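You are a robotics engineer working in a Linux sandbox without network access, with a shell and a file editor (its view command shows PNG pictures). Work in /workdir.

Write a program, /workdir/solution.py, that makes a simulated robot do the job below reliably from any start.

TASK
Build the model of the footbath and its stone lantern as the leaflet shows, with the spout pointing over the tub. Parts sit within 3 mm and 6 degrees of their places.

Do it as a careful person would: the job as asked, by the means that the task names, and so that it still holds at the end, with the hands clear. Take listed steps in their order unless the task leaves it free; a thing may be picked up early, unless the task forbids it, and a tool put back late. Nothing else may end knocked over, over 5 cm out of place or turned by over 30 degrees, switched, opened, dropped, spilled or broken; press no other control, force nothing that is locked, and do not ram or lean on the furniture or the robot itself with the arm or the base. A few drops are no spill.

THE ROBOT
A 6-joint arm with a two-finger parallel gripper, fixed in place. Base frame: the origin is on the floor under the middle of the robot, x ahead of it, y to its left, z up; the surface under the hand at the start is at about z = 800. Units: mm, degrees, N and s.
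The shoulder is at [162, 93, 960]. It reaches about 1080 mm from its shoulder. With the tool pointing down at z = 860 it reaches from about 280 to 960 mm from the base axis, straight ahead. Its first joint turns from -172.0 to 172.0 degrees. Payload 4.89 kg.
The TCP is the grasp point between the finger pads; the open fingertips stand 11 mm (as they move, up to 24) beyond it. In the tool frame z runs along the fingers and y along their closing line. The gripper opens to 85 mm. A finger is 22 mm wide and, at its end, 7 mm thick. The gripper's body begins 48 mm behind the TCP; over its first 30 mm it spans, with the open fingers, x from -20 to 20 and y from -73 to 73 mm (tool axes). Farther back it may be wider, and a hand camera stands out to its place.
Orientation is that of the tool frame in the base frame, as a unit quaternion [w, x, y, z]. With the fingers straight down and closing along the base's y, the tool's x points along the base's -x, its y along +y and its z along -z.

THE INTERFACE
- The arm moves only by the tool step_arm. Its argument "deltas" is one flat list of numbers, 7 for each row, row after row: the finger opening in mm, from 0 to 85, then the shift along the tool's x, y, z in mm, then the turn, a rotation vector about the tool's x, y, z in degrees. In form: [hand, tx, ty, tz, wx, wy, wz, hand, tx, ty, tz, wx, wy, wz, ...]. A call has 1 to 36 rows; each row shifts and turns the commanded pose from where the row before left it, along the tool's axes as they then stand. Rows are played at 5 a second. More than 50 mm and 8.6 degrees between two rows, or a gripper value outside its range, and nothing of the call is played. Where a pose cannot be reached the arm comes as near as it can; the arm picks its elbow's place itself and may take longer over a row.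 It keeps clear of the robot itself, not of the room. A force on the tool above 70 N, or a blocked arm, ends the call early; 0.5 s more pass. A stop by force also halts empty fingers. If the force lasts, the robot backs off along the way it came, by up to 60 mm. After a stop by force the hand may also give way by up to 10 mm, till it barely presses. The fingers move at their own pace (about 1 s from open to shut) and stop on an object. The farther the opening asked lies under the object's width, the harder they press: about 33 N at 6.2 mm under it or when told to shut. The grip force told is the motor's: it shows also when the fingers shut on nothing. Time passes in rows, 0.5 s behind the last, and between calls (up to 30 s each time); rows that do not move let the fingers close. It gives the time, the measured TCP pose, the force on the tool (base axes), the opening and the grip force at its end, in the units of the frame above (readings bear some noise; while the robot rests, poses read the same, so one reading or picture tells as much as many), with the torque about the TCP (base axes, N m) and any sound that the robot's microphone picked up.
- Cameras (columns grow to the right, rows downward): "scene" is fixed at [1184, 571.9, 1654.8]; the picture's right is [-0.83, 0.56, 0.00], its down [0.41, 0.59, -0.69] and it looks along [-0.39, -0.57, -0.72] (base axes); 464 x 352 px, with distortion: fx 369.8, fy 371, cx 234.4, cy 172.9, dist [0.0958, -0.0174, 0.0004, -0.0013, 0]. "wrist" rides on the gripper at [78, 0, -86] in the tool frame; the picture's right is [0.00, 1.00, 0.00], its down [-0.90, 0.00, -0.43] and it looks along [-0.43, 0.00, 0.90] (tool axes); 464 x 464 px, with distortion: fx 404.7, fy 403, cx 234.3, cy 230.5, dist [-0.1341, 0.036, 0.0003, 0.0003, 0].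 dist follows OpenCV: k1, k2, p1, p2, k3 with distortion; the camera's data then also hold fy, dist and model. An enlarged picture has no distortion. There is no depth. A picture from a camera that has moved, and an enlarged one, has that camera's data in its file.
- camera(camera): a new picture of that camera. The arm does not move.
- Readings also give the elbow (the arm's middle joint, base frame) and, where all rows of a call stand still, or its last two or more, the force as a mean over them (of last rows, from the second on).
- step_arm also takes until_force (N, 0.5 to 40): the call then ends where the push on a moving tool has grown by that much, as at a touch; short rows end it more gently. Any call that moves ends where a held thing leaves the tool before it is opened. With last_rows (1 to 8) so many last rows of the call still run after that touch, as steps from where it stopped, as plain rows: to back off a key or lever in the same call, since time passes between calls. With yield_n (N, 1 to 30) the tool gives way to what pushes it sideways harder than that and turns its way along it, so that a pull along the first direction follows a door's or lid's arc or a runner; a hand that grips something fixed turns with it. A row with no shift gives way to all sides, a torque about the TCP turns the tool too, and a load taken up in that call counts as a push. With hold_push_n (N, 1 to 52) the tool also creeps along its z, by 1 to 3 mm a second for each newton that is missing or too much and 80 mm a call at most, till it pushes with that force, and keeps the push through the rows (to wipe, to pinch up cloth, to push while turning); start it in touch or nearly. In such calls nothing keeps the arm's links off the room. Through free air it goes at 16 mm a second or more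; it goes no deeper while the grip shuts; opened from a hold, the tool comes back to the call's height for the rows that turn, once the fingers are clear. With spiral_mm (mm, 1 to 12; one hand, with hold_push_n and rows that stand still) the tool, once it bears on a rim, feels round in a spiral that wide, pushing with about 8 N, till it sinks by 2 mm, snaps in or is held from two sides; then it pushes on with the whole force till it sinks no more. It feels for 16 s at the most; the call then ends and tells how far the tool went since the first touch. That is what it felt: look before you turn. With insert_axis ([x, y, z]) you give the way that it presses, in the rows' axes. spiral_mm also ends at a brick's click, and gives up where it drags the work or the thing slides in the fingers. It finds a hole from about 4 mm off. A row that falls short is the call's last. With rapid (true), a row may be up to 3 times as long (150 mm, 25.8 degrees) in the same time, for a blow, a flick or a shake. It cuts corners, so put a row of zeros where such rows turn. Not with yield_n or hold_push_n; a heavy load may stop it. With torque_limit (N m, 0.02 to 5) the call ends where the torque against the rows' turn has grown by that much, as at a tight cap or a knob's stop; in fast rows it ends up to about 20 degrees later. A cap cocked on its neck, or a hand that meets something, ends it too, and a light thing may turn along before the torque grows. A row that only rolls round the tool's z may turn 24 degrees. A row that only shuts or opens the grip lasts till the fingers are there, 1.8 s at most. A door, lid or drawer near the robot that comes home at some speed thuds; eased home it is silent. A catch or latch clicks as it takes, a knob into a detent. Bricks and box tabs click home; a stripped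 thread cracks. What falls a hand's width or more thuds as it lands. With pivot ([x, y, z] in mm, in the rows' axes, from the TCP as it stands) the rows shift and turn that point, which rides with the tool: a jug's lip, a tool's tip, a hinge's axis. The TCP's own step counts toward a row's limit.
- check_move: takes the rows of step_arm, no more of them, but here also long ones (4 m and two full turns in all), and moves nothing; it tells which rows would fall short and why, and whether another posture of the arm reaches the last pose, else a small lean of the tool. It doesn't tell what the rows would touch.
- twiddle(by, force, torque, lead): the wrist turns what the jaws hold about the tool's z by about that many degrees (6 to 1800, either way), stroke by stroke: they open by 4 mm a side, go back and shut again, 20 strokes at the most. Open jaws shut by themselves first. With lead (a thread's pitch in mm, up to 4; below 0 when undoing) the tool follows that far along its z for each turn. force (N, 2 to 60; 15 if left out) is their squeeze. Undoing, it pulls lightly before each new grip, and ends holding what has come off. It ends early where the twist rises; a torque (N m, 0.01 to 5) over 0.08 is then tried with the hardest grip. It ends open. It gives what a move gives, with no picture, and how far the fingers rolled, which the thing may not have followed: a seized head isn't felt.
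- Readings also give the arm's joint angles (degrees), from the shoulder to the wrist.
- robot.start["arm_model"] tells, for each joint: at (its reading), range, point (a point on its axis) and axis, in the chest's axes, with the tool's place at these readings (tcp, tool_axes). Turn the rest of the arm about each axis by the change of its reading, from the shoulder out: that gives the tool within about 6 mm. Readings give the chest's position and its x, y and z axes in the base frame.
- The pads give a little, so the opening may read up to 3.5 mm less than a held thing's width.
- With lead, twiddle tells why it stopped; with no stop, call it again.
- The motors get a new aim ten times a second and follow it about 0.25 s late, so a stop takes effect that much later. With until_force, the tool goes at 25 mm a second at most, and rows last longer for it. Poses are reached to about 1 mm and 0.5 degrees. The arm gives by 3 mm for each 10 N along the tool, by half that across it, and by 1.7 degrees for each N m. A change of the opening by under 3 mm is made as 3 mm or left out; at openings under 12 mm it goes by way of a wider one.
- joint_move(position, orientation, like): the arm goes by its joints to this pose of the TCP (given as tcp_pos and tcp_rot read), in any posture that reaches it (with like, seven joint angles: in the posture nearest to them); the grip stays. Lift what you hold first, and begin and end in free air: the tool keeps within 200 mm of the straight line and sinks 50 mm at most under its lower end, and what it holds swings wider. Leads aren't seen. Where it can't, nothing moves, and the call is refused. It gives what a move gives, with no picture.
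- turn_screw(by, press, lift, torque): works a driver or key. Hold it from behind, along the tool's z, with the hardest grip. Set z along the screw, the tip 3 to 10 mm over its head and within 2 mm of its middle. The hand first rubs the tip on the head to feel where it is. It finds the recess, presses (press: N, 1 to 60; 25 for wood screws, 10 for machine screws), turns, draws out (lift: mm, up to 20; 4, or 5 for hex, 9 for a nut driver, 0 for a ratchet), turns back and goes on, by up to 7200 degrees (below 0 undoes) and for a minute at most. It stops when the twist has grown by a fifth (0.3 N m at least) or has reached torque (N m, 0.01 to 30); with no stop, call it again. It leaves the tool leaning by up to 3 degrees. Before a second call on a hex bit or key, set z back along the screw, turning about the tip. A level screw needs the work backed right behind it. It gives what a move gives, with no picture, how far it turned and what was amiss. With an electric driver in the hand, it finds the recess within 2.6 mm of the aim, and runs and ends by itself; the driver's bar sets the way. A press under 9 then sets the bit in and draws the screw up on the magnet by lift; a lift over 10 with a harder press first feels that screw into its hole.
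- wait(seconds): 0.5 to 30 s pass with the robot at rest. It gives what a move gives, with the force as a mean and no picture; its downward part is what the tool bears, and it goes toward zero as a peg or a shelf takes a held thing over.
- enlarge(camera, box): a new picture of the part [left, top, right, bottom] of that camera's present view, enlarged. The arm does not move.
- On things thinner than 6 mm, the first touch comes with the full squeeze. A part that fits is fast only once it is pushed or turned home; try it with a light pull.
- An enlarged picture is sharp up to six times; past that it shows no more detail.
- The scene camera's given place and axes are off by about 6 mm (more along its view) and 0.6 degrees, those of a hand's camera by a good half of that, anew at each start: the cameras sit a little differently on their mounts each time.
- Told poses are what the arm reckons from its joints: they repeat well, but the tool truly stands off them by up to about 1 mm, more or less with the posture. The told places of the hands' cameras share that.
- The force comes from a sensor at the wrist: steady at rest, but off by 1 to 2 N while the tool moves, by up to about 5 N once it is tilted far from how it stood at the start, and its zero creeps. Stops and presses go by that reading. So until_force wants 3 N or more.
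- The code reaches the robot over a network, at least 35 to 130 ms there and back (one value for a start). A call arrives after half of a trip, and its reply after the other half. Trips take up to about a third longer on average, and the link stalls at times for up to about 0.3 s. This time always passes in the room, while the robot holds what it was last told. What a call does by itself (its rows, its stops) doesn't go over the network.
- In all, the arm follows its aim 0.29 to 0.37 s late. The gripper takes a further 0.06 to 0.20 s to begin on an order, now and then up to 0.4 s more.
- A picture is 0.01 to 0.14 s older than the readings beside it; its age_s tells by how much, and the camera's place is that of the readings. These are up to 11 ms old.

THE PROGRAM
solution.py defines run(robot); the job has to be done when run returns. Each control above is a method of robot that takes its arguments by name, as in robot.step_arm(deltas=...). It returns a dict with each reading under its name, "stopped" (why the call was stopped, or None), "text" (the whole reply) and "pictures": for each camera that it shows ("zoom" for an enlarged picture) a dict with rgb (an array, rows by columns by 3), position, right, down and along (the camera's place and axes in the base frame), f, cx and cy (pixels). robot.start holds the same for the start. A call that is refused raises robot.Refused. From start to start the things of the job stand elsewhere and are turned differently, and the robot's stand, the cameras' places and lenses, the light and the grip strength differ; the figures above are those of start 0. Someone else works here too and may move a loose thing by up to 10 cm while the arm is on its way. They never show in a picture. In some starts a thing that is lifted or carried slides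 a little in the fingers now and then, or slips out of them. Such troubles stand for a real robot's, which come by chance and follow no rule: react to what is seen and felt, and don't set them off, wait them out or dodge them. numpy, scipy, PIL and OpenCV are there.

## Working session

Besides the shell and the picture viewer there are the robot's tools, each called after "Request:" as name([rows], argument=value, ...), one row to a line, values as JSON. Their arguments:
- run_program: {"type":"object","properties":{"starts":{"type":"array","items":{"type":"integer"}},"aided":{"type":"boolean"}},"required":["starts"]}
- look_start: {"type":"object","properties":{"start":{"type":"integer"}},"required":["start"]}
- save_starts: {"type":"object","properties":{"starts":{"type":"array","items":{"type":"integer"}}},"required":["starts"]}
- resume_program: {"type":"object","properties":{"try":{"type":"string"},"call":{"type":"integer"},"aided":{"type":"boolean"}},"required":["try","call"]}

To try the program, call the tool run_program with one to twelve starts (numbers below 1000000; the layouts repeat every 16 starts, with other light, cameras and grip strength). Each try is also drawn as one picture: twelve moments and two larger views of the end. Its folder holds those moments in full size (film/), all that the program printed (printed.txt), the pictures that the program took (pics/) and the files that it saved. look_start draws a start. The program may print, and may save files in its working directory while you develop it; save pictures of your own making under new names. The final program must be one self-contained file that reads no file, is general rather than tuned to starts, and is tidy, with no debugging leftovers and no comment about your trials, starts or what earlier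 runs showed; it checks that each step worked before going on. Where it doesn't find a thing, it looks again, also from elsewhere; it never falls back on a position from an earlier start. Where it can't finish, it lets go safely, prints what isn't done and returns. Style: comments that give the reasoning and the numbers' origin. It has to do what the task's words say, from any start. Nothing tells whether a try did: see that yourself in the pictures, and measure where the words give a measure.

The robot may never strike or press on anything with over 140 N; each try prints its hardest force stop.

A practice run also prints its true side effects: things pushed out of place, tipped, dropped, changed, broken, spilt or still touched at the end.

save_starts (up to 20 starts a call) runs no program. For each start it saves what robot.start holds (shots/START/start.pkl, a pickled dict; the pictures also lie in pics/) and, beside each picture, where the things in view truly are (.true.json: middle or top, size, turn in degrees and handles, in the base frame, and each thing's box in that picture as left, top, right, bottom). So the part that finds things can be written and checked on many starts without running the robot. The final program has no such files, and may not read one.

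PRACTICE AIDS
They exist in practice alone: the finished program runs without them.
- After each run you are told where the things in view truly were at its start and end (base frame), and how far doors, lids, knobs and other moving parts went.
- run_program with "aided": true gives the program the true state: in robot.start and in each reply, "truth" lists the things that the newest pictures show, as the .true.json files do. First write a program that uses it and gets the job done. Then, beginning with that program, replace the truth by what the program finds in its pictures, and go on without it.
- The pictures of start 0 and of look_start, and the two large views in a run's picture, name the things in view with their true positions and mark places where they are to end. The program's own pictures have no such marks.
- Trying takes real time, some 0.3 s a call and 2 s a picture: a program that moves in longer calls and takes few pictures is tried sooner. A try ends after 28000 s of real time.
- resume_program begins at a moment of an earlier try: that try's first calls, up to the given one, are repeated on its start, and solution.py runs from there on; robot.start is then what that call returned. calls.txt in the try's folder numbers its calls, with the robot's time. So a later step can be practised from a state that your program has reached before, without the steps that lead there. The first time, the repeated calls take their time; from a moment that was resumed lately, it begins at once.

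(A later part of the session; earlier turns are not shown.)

Request:
run_program(starts=[320,321,322,323,324,326,327,328,329,330,331,335], aided=true)

```text
start 320: the program ran to its end; ended at 903 s after 472 calls; force stops 0; side effects: none; picture: runs/041_start320/film.png
truly, at the start (base frame, mm): model tub middle [869.0, -268.0, 808.0], turned 50.0 degrees; model bench middle [870.0, -145.0, 813.0], turned -154.0 degrees; model bench middle [666.0, -259.0, 813.0], turned 42.0 degrees; model post middle [760.0, -496.0, 855.0], turned 88.0 degrees; model post middle [762.0, -446.0, 855.0], turned 88.0 degrees; model post middle [764.0, -396.0, 855.0], turned 88.0 degrees; model post middle [766.0, -346.0, 855.0], turned 88.0 degrees; bamboo spout middle [921.0, -497.0, 820.0], turned -50.0 degrees; short beam middle [904.0, -41.0, 805.0], turned -152.0 degrees; white gable middle [806.0, -472.0, 833.0], turned 88.0 degrees; short beam middle [875.0, 38.0, 805.0], turned -167.0 degrees; white gable middle [810.0, -372.0, 833.0], turned 88.0 degrees; long beam middle [923.0, 217.0, 805.0], turned 99.0 degrees; long beam middle [824.0, 174.0, 805.0], turned 66.0 degrees; long beam middle [811.0, 330.0, 805.0], turned -133.0 degrees; model roof middle [597.0, 268.0, 827.0], turned -99.0 degrees
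truly, at the end (base frame, mm): model post middle [768.0, -170.0, 855.0], turned 89.0 degrees; model post middle [684.0, -170.0, 855.0], turned 90.0 degrees; model roof middle [726.0, -111.0, 920.0], turned -90.0 degrees; steam vent middle [726.0, -112.0, 956.0], turned 90.0 degrees; stone hat middle [770.0, 0.0, 879.0], turned -90.0 degrees; model base middle [725.0, -90.0, 809.0], turned 90.0 degrees; leaflet middle [483.0, -98.0, 933.0], turned 89.0 degrees
The footbath and its lantern are built.
1:c69 shove False spout [ 920.3 -495.9  820. ] yaw -50.1 tilt 0 | 1:c69 slide 333.0 | 1:c76 park roof [ 611.1 -482.1  826.2] yaw 0.0 tilt 0 | 14:c332 shove True long beam [923.8 217.9 805.5] yaw 99.3 tilt 0 | 20:c460 slide 0.0

start 321: the program ran to its end; ended at 875 s after 474 calls; force stops 0; side effects: none; picture: runs/041_start321/film.png
truly, at the start (base frame, mm): model tub middle [819.0, 0.0, 808.0], turned 40.0 degrees; model bench middle [783.0, 181.0, 813.0], turned -119.0 degrees; model bench middle [562.0, -424.0, 813.0], turned 63.0 degrees; model post middle [746.0, -427.0, 855.0], turned 84.0 degrees; model post middle [752.0, -378.0, 855.0], turned 84.0 degrees; model post middle [757.0, -328.0, 855.0], turned 84.0 degrees; model post middle [763.0, -278.0, 855.0], turned 84.0 degrees; bamboo spout middle [816.0, -174.0, 820.0], turned -159.0 degrees; short beam middle [680.0, 171.0, 805.0], turned 20.0 degrees; white gable middle [794.0, -407.0, 833.0], turned 84.0 degrees; short beam middle [877.0, 155.0, 805.0], turned 102.0 degrees; white gable middle [805.0, -308.0, 833.0], turned 84.0 degrees; long beam middle [883.0, 340.0, 805.0], turned 94.0 degrees; long beam middle [840.0, 399.0, 805.0], turned 91.0 degrees; long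 beam middle [713.0, 498.0, 805.0], turned 27.0 degrees; model roof middle [610.0, 332.0, 827.0], turned 92.0 degrees
truly, at the end (base frame, mm): model tub middle [675.0, -12.0, 820.0], turned -90.0 degrees; model bench middle [709.0, -12.0, 825.0], turned 90.0 degrees; model post middle [718.0, 46.0, 855.0], turned 90.0 degrees; model post middle [634.0, 46.0, 855.0], turned 90.0 degrees; short beam middle [675.0, 47.0, 885.0], turned 0.0 degrees; model roof middle [676.0, -12.0, 920.0], turned 90.0 degrees; steam vent middle [676.0, -12.0, 956.0], turned 90.0 degrees; stone pillar middle [720.0, 100.0, 831.0], turned 180.0 degrees; stone light box middle [720.0, 100.0, 859.0], turned -91.0 degrees; stone hat middle [719.0, 99.0, 879.0], turned -1.0 degrees; model base middle [676.0, 10.0, 809.0], turned 90.0 degrees; leaflet middle [443.0, 7.0, 933.0], turned 93.0 degrees
The footbath and its lantern are built.
14:c315 shove True long beam [883.  340.2 805.5] yaw 93.6 tilt 0 | 19:c419 slide 146.0 | 19:c437 park stone hat [ 698.9 -230.2  813.5] yaw 60.0 tilt 0 | 20:c462 slide 0.0

start 322: the program ran to its end; ended at 957 s after 506 calls; force stops 0; side effects: none; picture: runs/041_start322/film.png
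truly, at the start (base frame, mm): model tub middle [821.0, -160.0, 808.0], turned 77.0 degrees; model bench middle [675.0, -213.0, 813.0], turned 28.0 degrees; model bench middle [772.0, -80.0, 813.0], turned -7.0 degrees; model post middle [670.0, -460.0, 855.0], turned 90.0 degrees; model post middle [670.0, -410.0, 855.0], turned 90.0 degrees; model post middle [670.0, -360.0, 855.0], turned 90.0 degrees; model post middle [670.0, -310.0, 855.0], turned 90.0 degrees; bamboo spout middle [726.0, -533.0, 820.0], turned 155.0 degrees; short beam middle [763.0, 425.0, 805.0], turned 141.0 degrees; white gable middle [715.0, -435.0, 833.0], turned 90.0 degrees; short beam middle [750.0, 192.0, 805.0], turned 91.0 degrees; white gable middle [715.0, -335.0, 833.0], turned 90.0 degrees; long beam middle [826.0, 221.0, 805.0], turned 95.0 degrees; long beam middle [818.0, 45.0, 805.0], turned 74.0 degrees; long beam middle [639.0, 415.0, 805.0], turned -82.0 degrees; model roof middle [635.0, 204.0, 827.0], turned 88.0 degrees
truly, at the end (base frame, mm): model tub middle [623.0, -62.0, 820.0], turned 89.0 degrees; model bench middle [657.0, -63.0, 825.0], turned 89.0 degrees; model bench middle [589.0, -62.0, 825.0], turned -90.0 degrees; model post middle [664.0, -121.0, 855.0], turned 89.0 degrees; model post middle [666.0, -5.0, 855.0], turned 89.0 degrees; model post middle [580.0, -120.0, 855.0], turned 90.0 degrees; bamboo spout middle [622.0, -103.0, 828.0], turned 89.0 degrees; white gable middle [622.0, -120.0, 906.0], turned 179.0 degrees; short beam middle [622.0, -120.0, 885.0], turned -1.0 degrees; long beam middle [581.0, -62.0, 896.0], turned 89.0 degrees; model roof middle [622.0, -62.0, 920.0], turned 89.0 degrees; steam vent middle [623.0, -62.0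, 956.0], turned 89.0 degrees; stone pillar middle [668.0, 49.0, 831.0], turned 90.0 degrees; stone light box middle [668.0, 49.0, 859.0], turned -1.0 degrees; stone hat middle [668.0, 48.0, 879.0], turned 89.0 degrees; model base middle [623.0, -41.0, 809.0], turned 89.0 degrees
The footbath and its lantern are built.
1:c73 slide -271.0 | 8:c230 Dropped('it left the fingers') | 16:c402 Dropped('it left the fingers') | 20:c494 slide 0.0

start 323: the program ran to its end; ended at 1053 s after 490 calls; force stops 0; side effects: none; picture: runs/041_start323/film.png
truly, at the start (base frame, mm): model tub middle [561.0, -469.0, 808.0], turned -78.0 degrees; model bench middle [756.0, -244.0, 813.0], turned -61.0 degrees; model bench middle [603.0, -376.0, 813.0], turned 45.0 degrees; model post middle [665.0, -621.0, 855.0], turned 89.0 degrees; model post middle [666.0, -571.0, 855.0], turned 89.0 degrees; model post middle [668.0, -521.0, 855.0], turned 89.0 degrees; model post middle [669.0, -471.0, 855.0], turned 89.0 degrees; bamboo spout middle [683.0, -400.0, 820.0], turned -179.0 degrees; short beam middle [783.0, 28.0, 805.0], turned 77.0 degrees; white gable middle [711.0, -597.0, 833.0], turned 89.0 degrees; short beam middle [811.0, -154.0, 805.0], turned -92.0 degrees; white gable middle [713.0, -497.0, 833.0], turned 89.0 degrees; long beam middle [713.0, 249.0, 805.0], turned 88.0 degrees; long beam middle [819.0, 196.0, 805.0], turned 89.0 degrees; long beam middle [566.0, 254.0, 805.0], turned -170.0 degrees; model roof middle [607.0, 92.0, 827.0], turned 89.0 degrees
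truly, at the end (base frame, mm): model tub middle [624.0, -213.0, 820.0], turned -90.0 degrees; model bench middle [590.0, -213.0, 825.0], turned -90.0 degrees; model bench middle [657.0, -213.0, 825.0], turned 90.0 degrees; model post middle [666.0, -271.0, 855.0], turned 90.0 degrees; model post middle [665.0, -155.0, 855.0], turned 90.0 degrees; model post middle [582.0, -271.0, 855.0], turned 90.0 degrees; bamboo spout middle [624.0, -253.0, 828.0], turned 92.0 degrees; short beam middle [624.0, -271.0, 885.0], turned -180.0 degrees; long beam middle [582.0, -213.0, 896.0], turned 90.0 degrees; model roof middle [625.0, -213.0, 920.0], turned 90.0 degrees; steam vent middle [625.0, -213.0, 956.0], turned 90.0 degrees; stone pillar middle [667.0, -101.0, 831.0], turned 0.0 degrees; stone light box middle [667.0, -101.0, 859.0], turned 0.0 degrees; stone hat middle [667.0, -102.0, 879.0], turned -90.0 degrees; model base middle [624.0, -191.0, 809.0], turned 90.0 degrees; leaflet middle [392.0, -164.0, 933.0], turned 90.0 degrees
The footbath and its lantern are built.
13:c292 slide -180.0 | 16:c357 slide 300.0 | 16:c369 slide 300.0 | 17:c398 slide 420.0 | 20:c466 slide 0.0 | 20:c478 slide 0.0

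start 324: the program ran to its end; ended at 887 s after 476 calls; force stops 0; side effects: none; picture: runs/041_start324/film.png
truly, at the start (base frame, mm): model tub middle [864.0, -76.0, 808.0], turned 77.0 degrees; model bench middle [677.0, -219.0, 813.0], turned -123.0 degrees; model bench middle [614.0, -365.0, 813.0], turned -1.0 degrees; model post middle [770.0, -460.0, 855.0], turned 90.0 degrees; model post middle [770.0, -410.0, 855.0], turned 90.0 degrees; model post middle [771.0, -360.0, 855.0], turned 90.0 degrees; model post middle [770.0, -310.0, 855.0], turned 90.0 degrees; bamboo spout middle [848.0, -566.0, 820.0], turned 27.0 degrees; short beam middle [884.0, 161.0, 805.0], turned 109.0 degrees; white gable middle [815.0, -435.0, 833.0], turned 90.0 degrees; short beam middle [717.0, 132.0, 805.0], turned -172.0 degrees; white gable middle [815.0, -335.0, 833.0], turned 90.0 degrees; long beam middle [911.0, 379.0, 805.0], turned 74.0 degrees; long beam middle [751.0, 265.0, 805.0], turned 104.0 degrees; long beam middle [812.0, 271.0, 805.0], turned 86.0 degrees; model roof middle [591.0, 354.0, 827.0], turned -30.0 degrees
truly, at the end (base frame, mm): model tub middle [723.0, -62.0, 820.0], turned 90.0 degrees; model bench middle [757.0, -61.0, 825.0], turned 90.0 degrees; model post middle [764.0, -120.0, 855.0], turned 90.0 degrees; model post middle [766.0, -4.0, 855.0], turned 90.0 degrees; model post middle [680.0, -119.0, 855.0], turned 89.0 degrees; bamboo spout middle [723.0, -102.0, 828.0], turned 90.0 degrees; short beam middle [722.0, -119.0, 885.0], turned 179.0 degrees; model roof middle [724.0, -61.0, 920.0], turned -91.0 degrees; steam vent middle [725.0, -62.0, 956.0], turned -91.0 degrees; stone pillar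 middle [768.0, 50.0, 831.0], turned 90.0 degrees; stone light box middle [768.0, 50.0, 859.0], turned 0.0 degrees; stone hat middle [768.0, 50.0, 879.0], turned 0.0 degrees; model base middle [723.0, -39.0, 809.0], turned 90.0 degrees; leaflet middle [484.0, -79.0, 933.0], turned 88.0 degrees
The footbath and its lantern are built.
1:c76 shove False spout [ 847.1 -566.   820. ] yaw 27.1 tilt 0 | 1:c76 slide 153.0 | 1:c83 park roof [ 482.2 -420.5  826.2] yaw 90.0 tilt 0 | 18:c415 Trouble('it is no longer where it was') | 20:c464 slide 0.0

start 326: the program ran to its end; ended at 1815 s after 745 calls; force stops 0; side effects: none; picture: runs/041_start326/film.png
truly, at the start (base frame, mm): model tub middle [858.0, -86.0, 808.0], turned 135.0 degrees; model bench middle [903.0, -192.0, 813.0], turned 19.0 degrees; model bench middle [616.0, -425.0, 813.0], turned -61.0 degrees; model post middle [801.0, -493.0, 855.0], turned 85.0 degrees; model post middle [805.0, -443.0, 855.0], turned 85.0 degrees; model post middle [810.0, -393.0, 855.0], turned 85.0 degrees; model post middle [814.0, -344.0, 855.0], turned 85.0 degrees; bamboo spout middle [693.0, -379.0, 820.0], turned -1.0 degrees; short beam middle [877.0, 63.0, 805.0], turned -23.0 degrees; white gable middle [848.0, -472.0, 833.0], turned 85.0 degrees; short beam middle [711.0, 98.0, 805.0], turned -51.0 degrees; white gable middle [857.0, -373.0, 833.0], turned 85.0 degrees; long beam middle [863.0, 295.0, 805.0], turned 88.0 degrees; long beam middle [913.0, 266.0, 805.0], turned 102.0 degrees; long beam middle [773.0, 244.0, 805.0], turned 65.0 degrees; model roof middle [620.0, 313.0, 827.0], turned -2.0 degrees
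truly, at the end (base frame, mm): model tub middle [724.0, -112.0, 820.0], turned 90.0 degrees; model bench middle [758.0, -112.0, 825.0], turned -90.0 degrees; model post middle [766.0, -170.0, 855.0], turned 90.0 degrees; model post middle [766.0, -54.0, 855.0], turned 90.0 degrees; model post middle [682.0, -170.0, 855.0], turned 90.0 degrees; bamboo spout middle [725.0, -152.0, 828.0], turned 90.0 degrees; short beam middle [724.0, -171.0, 885.0], turned 0.0 degrees; model roof middle [724.0, -112.0, 920.0], turned -90.0 degrees; steam vent middle [724.0, -112.0, 956.0], turned 90.0 degrees; stone pillar middle [768.0, 0.0, 831.0], turned 89.0 degrees; stone light box middle [768.0, -1.0, 859.0], turned -90.0 degrees; stone hat middle [768.0, 0.0, 879.0], turned 0.0 degrees; model base middle [724.0, -90.0, 809.0], turned 90.0 degrees; leaflet middle [516.0, -59.0, 933.0], turned 90.0 degrees
The footbath and its lantern are built.
13:c303 park gable [ 778.5 -272.7  825.5] yaw 180.0 tilt 0 | 14:c328 slide -149.0 | 17:c401 Dropped('it left the fingers') | 17:c413 shove False stone pillar [ 810.1 -205.   808. ] yaw 32.5 til | 17:c413 slide -239.0 | 17:c424 unbuild True stone pillar [ 810.1 -205.   808. ] yaw 32.5 ti | 17:c428 shove True stone pillar [ 810.1 -205.   808. ] yaw 32.5 tilt | 17:c439 shove False stone pillar [ 820.2 -147.   808. ] yaw 46.4 til | 17:c447 park light box [858.   67.4 813.5] yaw 30.0 tilt 0 | 17:c459

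start 327: the program ran to its end; ended at 1359 s after 667 calls; force stops 0; side effects: none; picture: runs/041_start327/film.png
truly, at the start (base frame, mm): model tub middle [744.0, -272.0, 808.0], turned -88.0 degrees; model bench middle [860.0, -560.0, 813.0], turned -170.0 degrees; model bench middle [866.0, -267.0, 813.0], turned 19.0 degrees; model post middle [753.0, -503.0, 855.0], turned 86.0 degrees; model post middle [757.0, -453.0, 855.0], turned 86.0 degrees; model post middle [761.0, -403.0, 855.0], turned 86.0 degrees; model post middle [764.0, -353.0, 855.0], turned 86.0 degrees; bamboo spout middle [680.0, -498.0, 820.0], turned 21.0 degrees; short beam middle [779.0, 131.0, 805.0], turned -30.0 degrees; white gable middle [800.0, -481.0, 833.0], turned 86.0 degrees; short beam middle [834.0, 47.0, 805.0], turned 168.0 degrees; white gable middle [807.0, -381.0, 833.0], turned 86.0 degrees; long beam middle [783.0, 354.0, 805.0], turned 71.0 degrees; long beam middle [855.0, 296.0, 805.0], turned -87.0 degrees; long beam middle [639.0, 382.0, 805.0], turned 158.0 degrees; model roof middle [631.0, 200.0, 827.0], turned 90.0 degrees
truly, at the end (base frame, mm): model tub middle [675.0, -112.0, 820.0], turned -90.0 degrees; model bench middle [709.0, -112.0, 825.0], turned -90.0 degrees; model bench middle [642.0, -113.0, 825.0], turned 90.0 degrees; model post middle [717.0, -170.0, 855.0], turned 90.0 degrees; model post middle [718.0, -54.0, 855.0], turned 90.0 degrees; model post middle [634.0, -54.0, 855.0], turned 90.0 degrees; short beam middle [676.0, -54.0, 885.0], turned 0.0 degrees; white gable middle [675.0, -54.0, 906.0], turned 0.0 degrees; long beam middle [634.0, -112.0, 896.0], turned -90.0 degrees; model roof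 middle [676.0, -111.0, 920.0], turned 90.0 degrees; steam vent middle [676.0, -111.0, 956.0], turned 90.0 degrees; stone pillar middle [720.0, -1.0, 831.0], turned 90.0 degrees; stone light box middle [720.0, -1.0, 859.0], turned 90.0 degrees; stone hat middle [720.0, -1.0, 879.0], turned 0.0 degrees; model base middle [676.0, -90.0, 809.0], turned 90.0 degrees; leaflet middle [456.0, -119.0, 933.0], turned 85.0 degrees
The footbath and its lantern are built.
3:c112 shove False bench [ 859.5 -559.7  812.5] yaw 10.3 tilt 0 | 3:c112 slide 279.0 | 3:c119 park roof [ 461.8 -450.5  826.2] yaw 0.0 tilt 0 | 3:c144 park bench [ 761.9 -290.6  812.5] yaw 0.0 tilt 0 | 4:c176 Dropped('it left the fingers') | 11:c334 Dropped('it left the fingers') | 14:c416 park long beam [721.9 129.5 880. ] yaw 116.6 tilt 90 | 17:c485 Dropped('it left the fingers') | 17:c501 shove True stone pillar [ 777.4 -223.7  808. ] yaw 170.0 til | 17:c527 park stone pillar [ 801.9 -170.6

start 328: the program ran to its end; ended at 952 s after 488 calls; force stops 0; side effects: none; picture: runs/041_start328/film.png
truly, at the start (base frame, mm): model tub middle [791.0, -269.0, 808.0], turned 97.0 degrees; model bench middle [796.0, -8.0, 813.0], turned 111.0 degrees; model bench middle [538.0, -291.0, 813.0], turned -9.0 degrees; model post middle [654.0, -502.0, 855.0], turned 89.0 degrees; model post middle [655.0, -452.0, 855.0], turned 89.0 degrees; model post middle [655.0, -402.0, 855.0], turned 89.0 degrees; model post middle [656.0, -352.0, 855.0], turned 89.0 degrees; bamboo spout middle [501.0, -492.0, 820.0], turned -29.0 degrees; short beam middle [727.0, -52.0, 805.0], turned -96.0 degrees; white gable middle [699.0, -477.0, 833.0], turned 89.0 degrees; short beam middle [609.0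, 118.0, 805.0], turned -175.0 degrees; white gable middle [701.0, -377.0, 833.0], turned 89.0 degrees; long beam middle [758.0, 147.0, 805.0], turned 85.0 degrees; long beam middle [784.0, 326.0, 805.0], turned -58.0 degrees; long beam middle [680.0, 381.0, 805.0], turned -92.0 degrees; model roof middle [500.0, 323.0, 827.0], turned -43.0 degrees
truly, at the end (base frame, mm): model tub middle [626.0, -114.0, 820.0], turned 90.0 degrees; model bench middle [660.0, -113.0, 825.0], turned 90.0 degrees; model post middle [668.0, -171.0, 855.0], turned 91.0 degrees; model post middle [668.0, -56.0, 855.0], turned 90.0 degrees; model post middle [584.0, -172.0, 855.0], turned 90.0 degrees; bamboo spout middle [625.0, -154.0, 828.0], turned 90.0 degrees; short beam middle [626.0, -172.0, 885.0], turned -179.0 degrees; model roof middle [626.0, -114.0, 920.0], turned -90.0 degrees; steam vent middle [626.0, -114.0, 956.0], turned 90.0 degrees; stone pillar middle [669.0, -2.0, 831.0], turned 90.0 degrees; stone light box middle [669.0, -2.0, 859.0], turned 90.0 degrees; stone hat middle [669.0, -3.0, 879.0], turned -90.0 degrees; model base middle [625.0, -92.0, 809.0], turned 90.0 degrees; leaflet middle [376.0, -80.0, 933.0], turned 90.0 degrees
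The footbath and its lantern are built.
11:c269 Dropped('it left the fingers') | 16:c380 slide 361.0 | 16:c392 slide 361.0 | 20:c475 slide 0.0

start 329: the program ran to its end; ended at 894 s after 479 calls; force stops 0; side effects: none; picture: runs/041_start329/film.png
truly, at the start (base frame, mm): model tub middle [789.0, -298.0, 808.0], turned 170.0 degrees; model bench middle [862.0, -511.0, 813.0], turned 98.0 degrees; model bench middle [650.0, -459.0, 813.0], turned -137.0 degrees; model post middle [720.0, -560.0, 855.0], turned 90.0 degrees; model post middle [720.0, -510.0, 855.0], turned 90.0 degrees; model post middle [720.0, -460.0, 855.0], turned 90.0 degrees; model post middle [720.0, -410.0, 855.0], turned 90.0 degrees; bamboo spout middle [880.0, -267.0, 820.0], turned 72.0 degrees; short beam middle [704.0, 58.0, 805.0], turned 144.0 degrees; white gable middle [765.0, -535.0, 833.0], turned 90.0 degrees; short beam middle [830.0, -110.0, 805.0], turned 46.0 degrees; white gable middle [765.0, -435.0, 833.0], turned 90.0 degrees; long beam middle [868.0, 176.0, 805.0], turned 72.0 degrees; long beam middle [797.0, 251.0, 805.0], turned 90.0 degrees; long beam middle [734.0, 197.0, 805.0], turned 95.0 degrees; model roof middle [512.0, 201.0, 827.0], turned -151.0 degrees
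truly, at the end (base frame, mm): model tub middle [675.0, -162.0, 820.0], turned 90.0 degrees; model bench middle [709.0, -162.0, 825.0], turned 90.0 degrees; model bench middle [641.0, -162.0, 825.0], turned -91.0 degrees; model post middle [717.0, -220.0, 855.0], turned 90.0 degrees; model post middle [717.0, -104.0, 855.0], turned 90.0 degrees; model post middle [633.0, -220.0, 855.0], turned 90.0 degrees; bamboo spout middle [675.0, -202.0, 828.0], turned 90.0 degrees; white gable middle [676.0, -221.0, 906.0], turned 180.0 degrees; short beam middle [675.0, -220.0, 885.0], turned 0.0 degrees; model roof middle [676.0, -163.0, 920.0], turned 90.0 degrees; steam vent middle [676.0, -163.0, 956.0], turned 90.0 degrees; stone pillar middle [720.0, -50.0, 831.0], turned -90.0 degrees; stone light box middle [720.0, -50.0, 859.0], turned 180.0 degrees; stone hat middle [720.0, -50.0, 879.0], turned 0.0 degrees; model base middle [675.0, -140.0, 809.0], turned 90.0 degrees; leaflet middle [462.0, -204.0, 933.0], turned 85.0 degrees
The footbath and its lantern are built.
3:c107 shove False bench [ 861.5 -510.1  812.5] yaw 97.8 tilt 0 | 3:c107 slide -320.0 | 3:c114 park stone hat [ 624.4 -470.3  813.5] yaw 30.0 tilt 0 | 16:c373 park steam vent [ 664.4 -310.3  819. ] yaw 0.0 tilt 0 | 17:c398 slide 68.0 | 20:c467 slide 0.0

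start 330: the program ran to its end; ended at 970 s after 486 calls; force stops 0; side effects: none; picture: runs/041_start330/film.png
truly, at the start (base frame, mm): model tub middle [865.0, -162.0, 808.0], turned -85.0 degrees; model bench middle [547.0, -472.0, 813.0], turned 166.0 degrees; model bench middle [848.0, -354.0, 813.0], turned 93.0 degrees; model post middle [715.0, -579.0, 855.0], turned 89.0 degrees; model post middle [716.0, -529.0, 855.0], turned 89.0 degrees; model post middle [716.0, -479.0, 855.0], turned 89.0 degrees; model post middle [717.0, -429.0, 855.0], turned 89.0 degrees; bamboo spout middle [793.0, -362.0, 820.0], turned 118.0 degrees; short beam middle [828.0, 47.0, 805.0], turned 2.0 degrees; white gable middle [760.0, -554.0, 833.0], turned 89.0 degrees; short beam middle [792.0, 178.0, 805.0], turned 83.0 degrees; white gable middle [762.0, -454.0, 833.0], turned 89.0 degrees; long beam middle [899.0, 167.0, 805.0], turned 95.0 degrees; long beam middle [714.0, 224.0, 805.0], turned 97.0 degrees; long beam middle [558.0, 134.0, 805.0], turned 18.0 degrees; model roof middle [554.0, 264.0, 827.0], turned 10.0 degrees
truly, at the end (base frame, mm): model tub middle [675.0, -163.0, 820.0], turned -90.0 degrees; model bench middle [710.0, -163.0, 825.0], turned 89.0 degrees; model post middle [718.0, -221.0, 855.0], turned 90.0 degrees; model post middle [718.0, -105.0, 855.0], turned 89.0 degrees; model post middle [634.0, -104.0, 855.0], turned 90.0 degrees; model roof middle [676.0, -161.0, 920.0], turned -90.0 degrees; steam vent middle [676.0, -161.0, 956.0], turned 90.0 degrees; stone pillar middle [720.0, -51.0, 831.0], turned 1.0 degrees; stone light box middle [720.0, -51.0, 859.0], turned -88.0 degrees; stone hat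 middle [720.0, -51.0, 879.0], turned 91.0 degrees; leaflet middle [472.0, -147.0, 933.0], turned 91.0 degrees; model base middle [676.0, -140.0, 809.0], turned 90.0 degrees
The footbath and its lantern are built.
6:c172 Dropped('it left the fingers') | 17:c391 slide 269.0 | 19:c443 Trouble('no grip on it is clear') | 19:c444 slide 328.0 | 20:c474 slide 0.0

start 331: the program ran to its end; ended at 823 s after 442 calls; force stops 0; side effects: none; picture: runs/041_start331/film.png
truly, at the start (base frame, mm): model tub middle [699.0, -285.0, 808.0], turned 113.0 degrees; model bench middle [858.0, -180.0, 813.0], turned -15.0 degrees; model bench middle [850.0, -33.0, 813.0], turned -90.0 degrees; model post middle [795.0, -465.0, 855.0], turned 92.0 degrees; model post middle [793.0, -415.0, 855.0], turned 92.0 degrees; model post middle [791.0, -365.0, 855.0], turned 92.0 degrees; model post middle [789.0, -315.0, 855.0], turned 92.0 degrees; bamboo spout middle [695.0, -202.0, 820.0], turned 50.0 degrees; short beam middle [924.0, 55.0, 805.0], turned 112.0 degrees; white gable middle [839.0, -438.0, 833.0], turned 92.0 degrees; short beam middle [859.0, 229.0, 805.0], turned -120.0 degrees; white gable middle [835.0, -338.0, 833.0], turned 92.0 degrees; long beam middle [689.0, 384.0, 805.0], turned 20.0 degrees; long beam middle [863.0, 461.0, 805.0], turned -102.0 degrees; long beam middle [792.0, 347.0, 805.0], turned 91.0 degrees; model roof middle [692.0, 223.0, 827.0], turned -97.0 degrees
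truly, at the end (base frame, mm): model tub middle [725.0, -63.0, 820.0], turned 90.0 degrees; model bench middle [759.0, -63.0, 825.0], turned -90.0 degrees; model post middle [767.0, -121.0, 855.0], turned 92.0 degrees; model post middle [768.0, -4.0, 855.0], turned -179.0 degrees; model post middle [683.0, -5.0, 855.0], turned 90.0 degrees; model roof middle [725.0, -63.0, 920.0], turned -90.0 degrees; steam vent middle [725.0, -63.0, 956.0], turned 90.0 degrees; stone pillar middle [770.0, 49.0, 831.0], turned 90.0 degrees; stone light box middle [769.0, 49.0, 859.0], turned 180.0 degrees; stone hat middle [769.0, 48.0, 879.0], turned 90.0 degrees; model base middle [725.0, -41.0, 809.0], turned 90.0 degrees; leaflet middle [480.0, -40.0, 933.0], turned 90.0 degrees
The footbath and its lantern are built.
17:c365 slide 242.0 | 20:c430 slide 0.0

start 335: the program ran to its end; ended at 756 s after 444 calls; force stops 0; side effects: none; picture: runs/041_start335/film.png
truly, at the start (base frame, mm): model tub middle [768.0, -486.0, 808.0], turned -121.0 degrees; model bench middle [366.0, -549.0, 813.0], turned 104.0 degrees; model bench middle [485.0, -391.0, 813.0], turned -138.0 degrees; model post middle [727.0, -365.0, 855.0], turned -134.0 degrees; model post middle [692.0, -400.0, 855.0], turned -134.0 degrees; model post middle [657.0, -436.0, 855.0], turned -134.0 degrees; model post middle [622.0, -472.0, 855.0], turned -134.0 degrees; bamboo spout middle [559.0, -299.0, 820.0], turned 98.0 degrees; short beam middle [404.0, -605.0, 805.0], turned 36.0 degrees; white gable middle [677.0, -351.0, 833.0], turned -134.0 degrees; short beam middle [302.0, -795.0, 805.0], turned -132.0 degrees; white gable middle [607.0, -422.0, 833.0],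 turned -134.0 degrees; long beam middle [39.0, -852.0, 805.0], turned 24.0 degrees; long beam middle [233.0, -745.0, 805.0], turned -136.0 degrees; long beam middle [200.0, -834.0, 805.0], turned -136.0 degrees; model roof middle [291.0, -998.0, 827.0], turned -2.0 degrees
truly, at the end (base frame, mm): model tub middle [521.0, -645.0, 820.0], turned -135.0 degrees; model bench middle [496.0, -621.0, 825.0], turned -135.0 degrees; model post middle [532.0, -575.0, 855.0], turned -135.0 degrees; model post middle [450.0, -656.0, 855.0], turned -135.0 degrees; model post middle [591.0, -634.0, 855.0], turned -135.0 degrees; bamboo spout middle [549.0, -617.0, 828.0], turned -135.0 degrees; model roof middle [520.0, -645.0, 920.0], turned 45.0 degrees; steam vent middle [520.0, -645.0, 956.0], turned 45.0 degrees; stone pillar middle [410.0, -694.0, 831.0], turned -45.0 degrees; stone light box middle [411.0, -693.0, 859.0], turned -135.0 degrees; stone hat middle [411.0, -693.0, 879.0], turned -45.0 degrees; model base middle [505.0, -661.0, 809.0], turned -135.0 degrees; leaflet middle [657.0, -840.0, 933.0], turned -132.0 degrees; parts holder middle [642.0, -387.0, 809.0], turned -134.0 degrees
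The footbath and its lantern are built.
0:c7 Trouble("the leaflet's stand was not found, so the arm could | 15:c341 shove True roof [ 290.2 -996.6  826.2] yaw 177.8 tilt 0
```

```bash
cd /workdir && ls && wc -l src/*.py
```

```text
bases.pkl
build.py
calibs.pkl
crop.py
dev
e1.py
e2.py
e3.py
e4.py
e5.py
e6.py
e7.py
e8.py
ed.py
ev.sh
explore_lib.py
fix.pkl
he18.pkl
layouts.pkl
m1.py
m2.py
m3.py
measure.py
mklayouts.py
mont.py
newcal.pkl
o1.txt
o2.txt
old
pics
res.sh
runs
seg.py
shots
show.py
solution.py
src
start0
stats.py
t1.py
t10.py
t11.py
t12.py
t13.py
t14.py
t15.py
t16.py
t17.py
t18.py
t19.py
t2.py
t20.py
t21.py
t22.py
t23.py
t24.py
t25.py
t26.py
t27.py
t28.py
t29.py
t3.py
t30.py
t31.py
t32.py
t33.py
t34.py
t35.py
t36.py
t37.py
t38.py
t39.py
t4.py
t5.py
t6.py
t7.py
t8.py
t9.py
view
    84 src/a_head.py
   369 src/b_shape.py
   261 src/c_arm.py
   242 src/d_view.py
   228 src/e_fit.py
   113 src/ea_locate.py
   114 src/f_grip.py
   259 src/g_shop.py
   360 src/h_hand.py
   201 src/i_build.py
  2231 total
```

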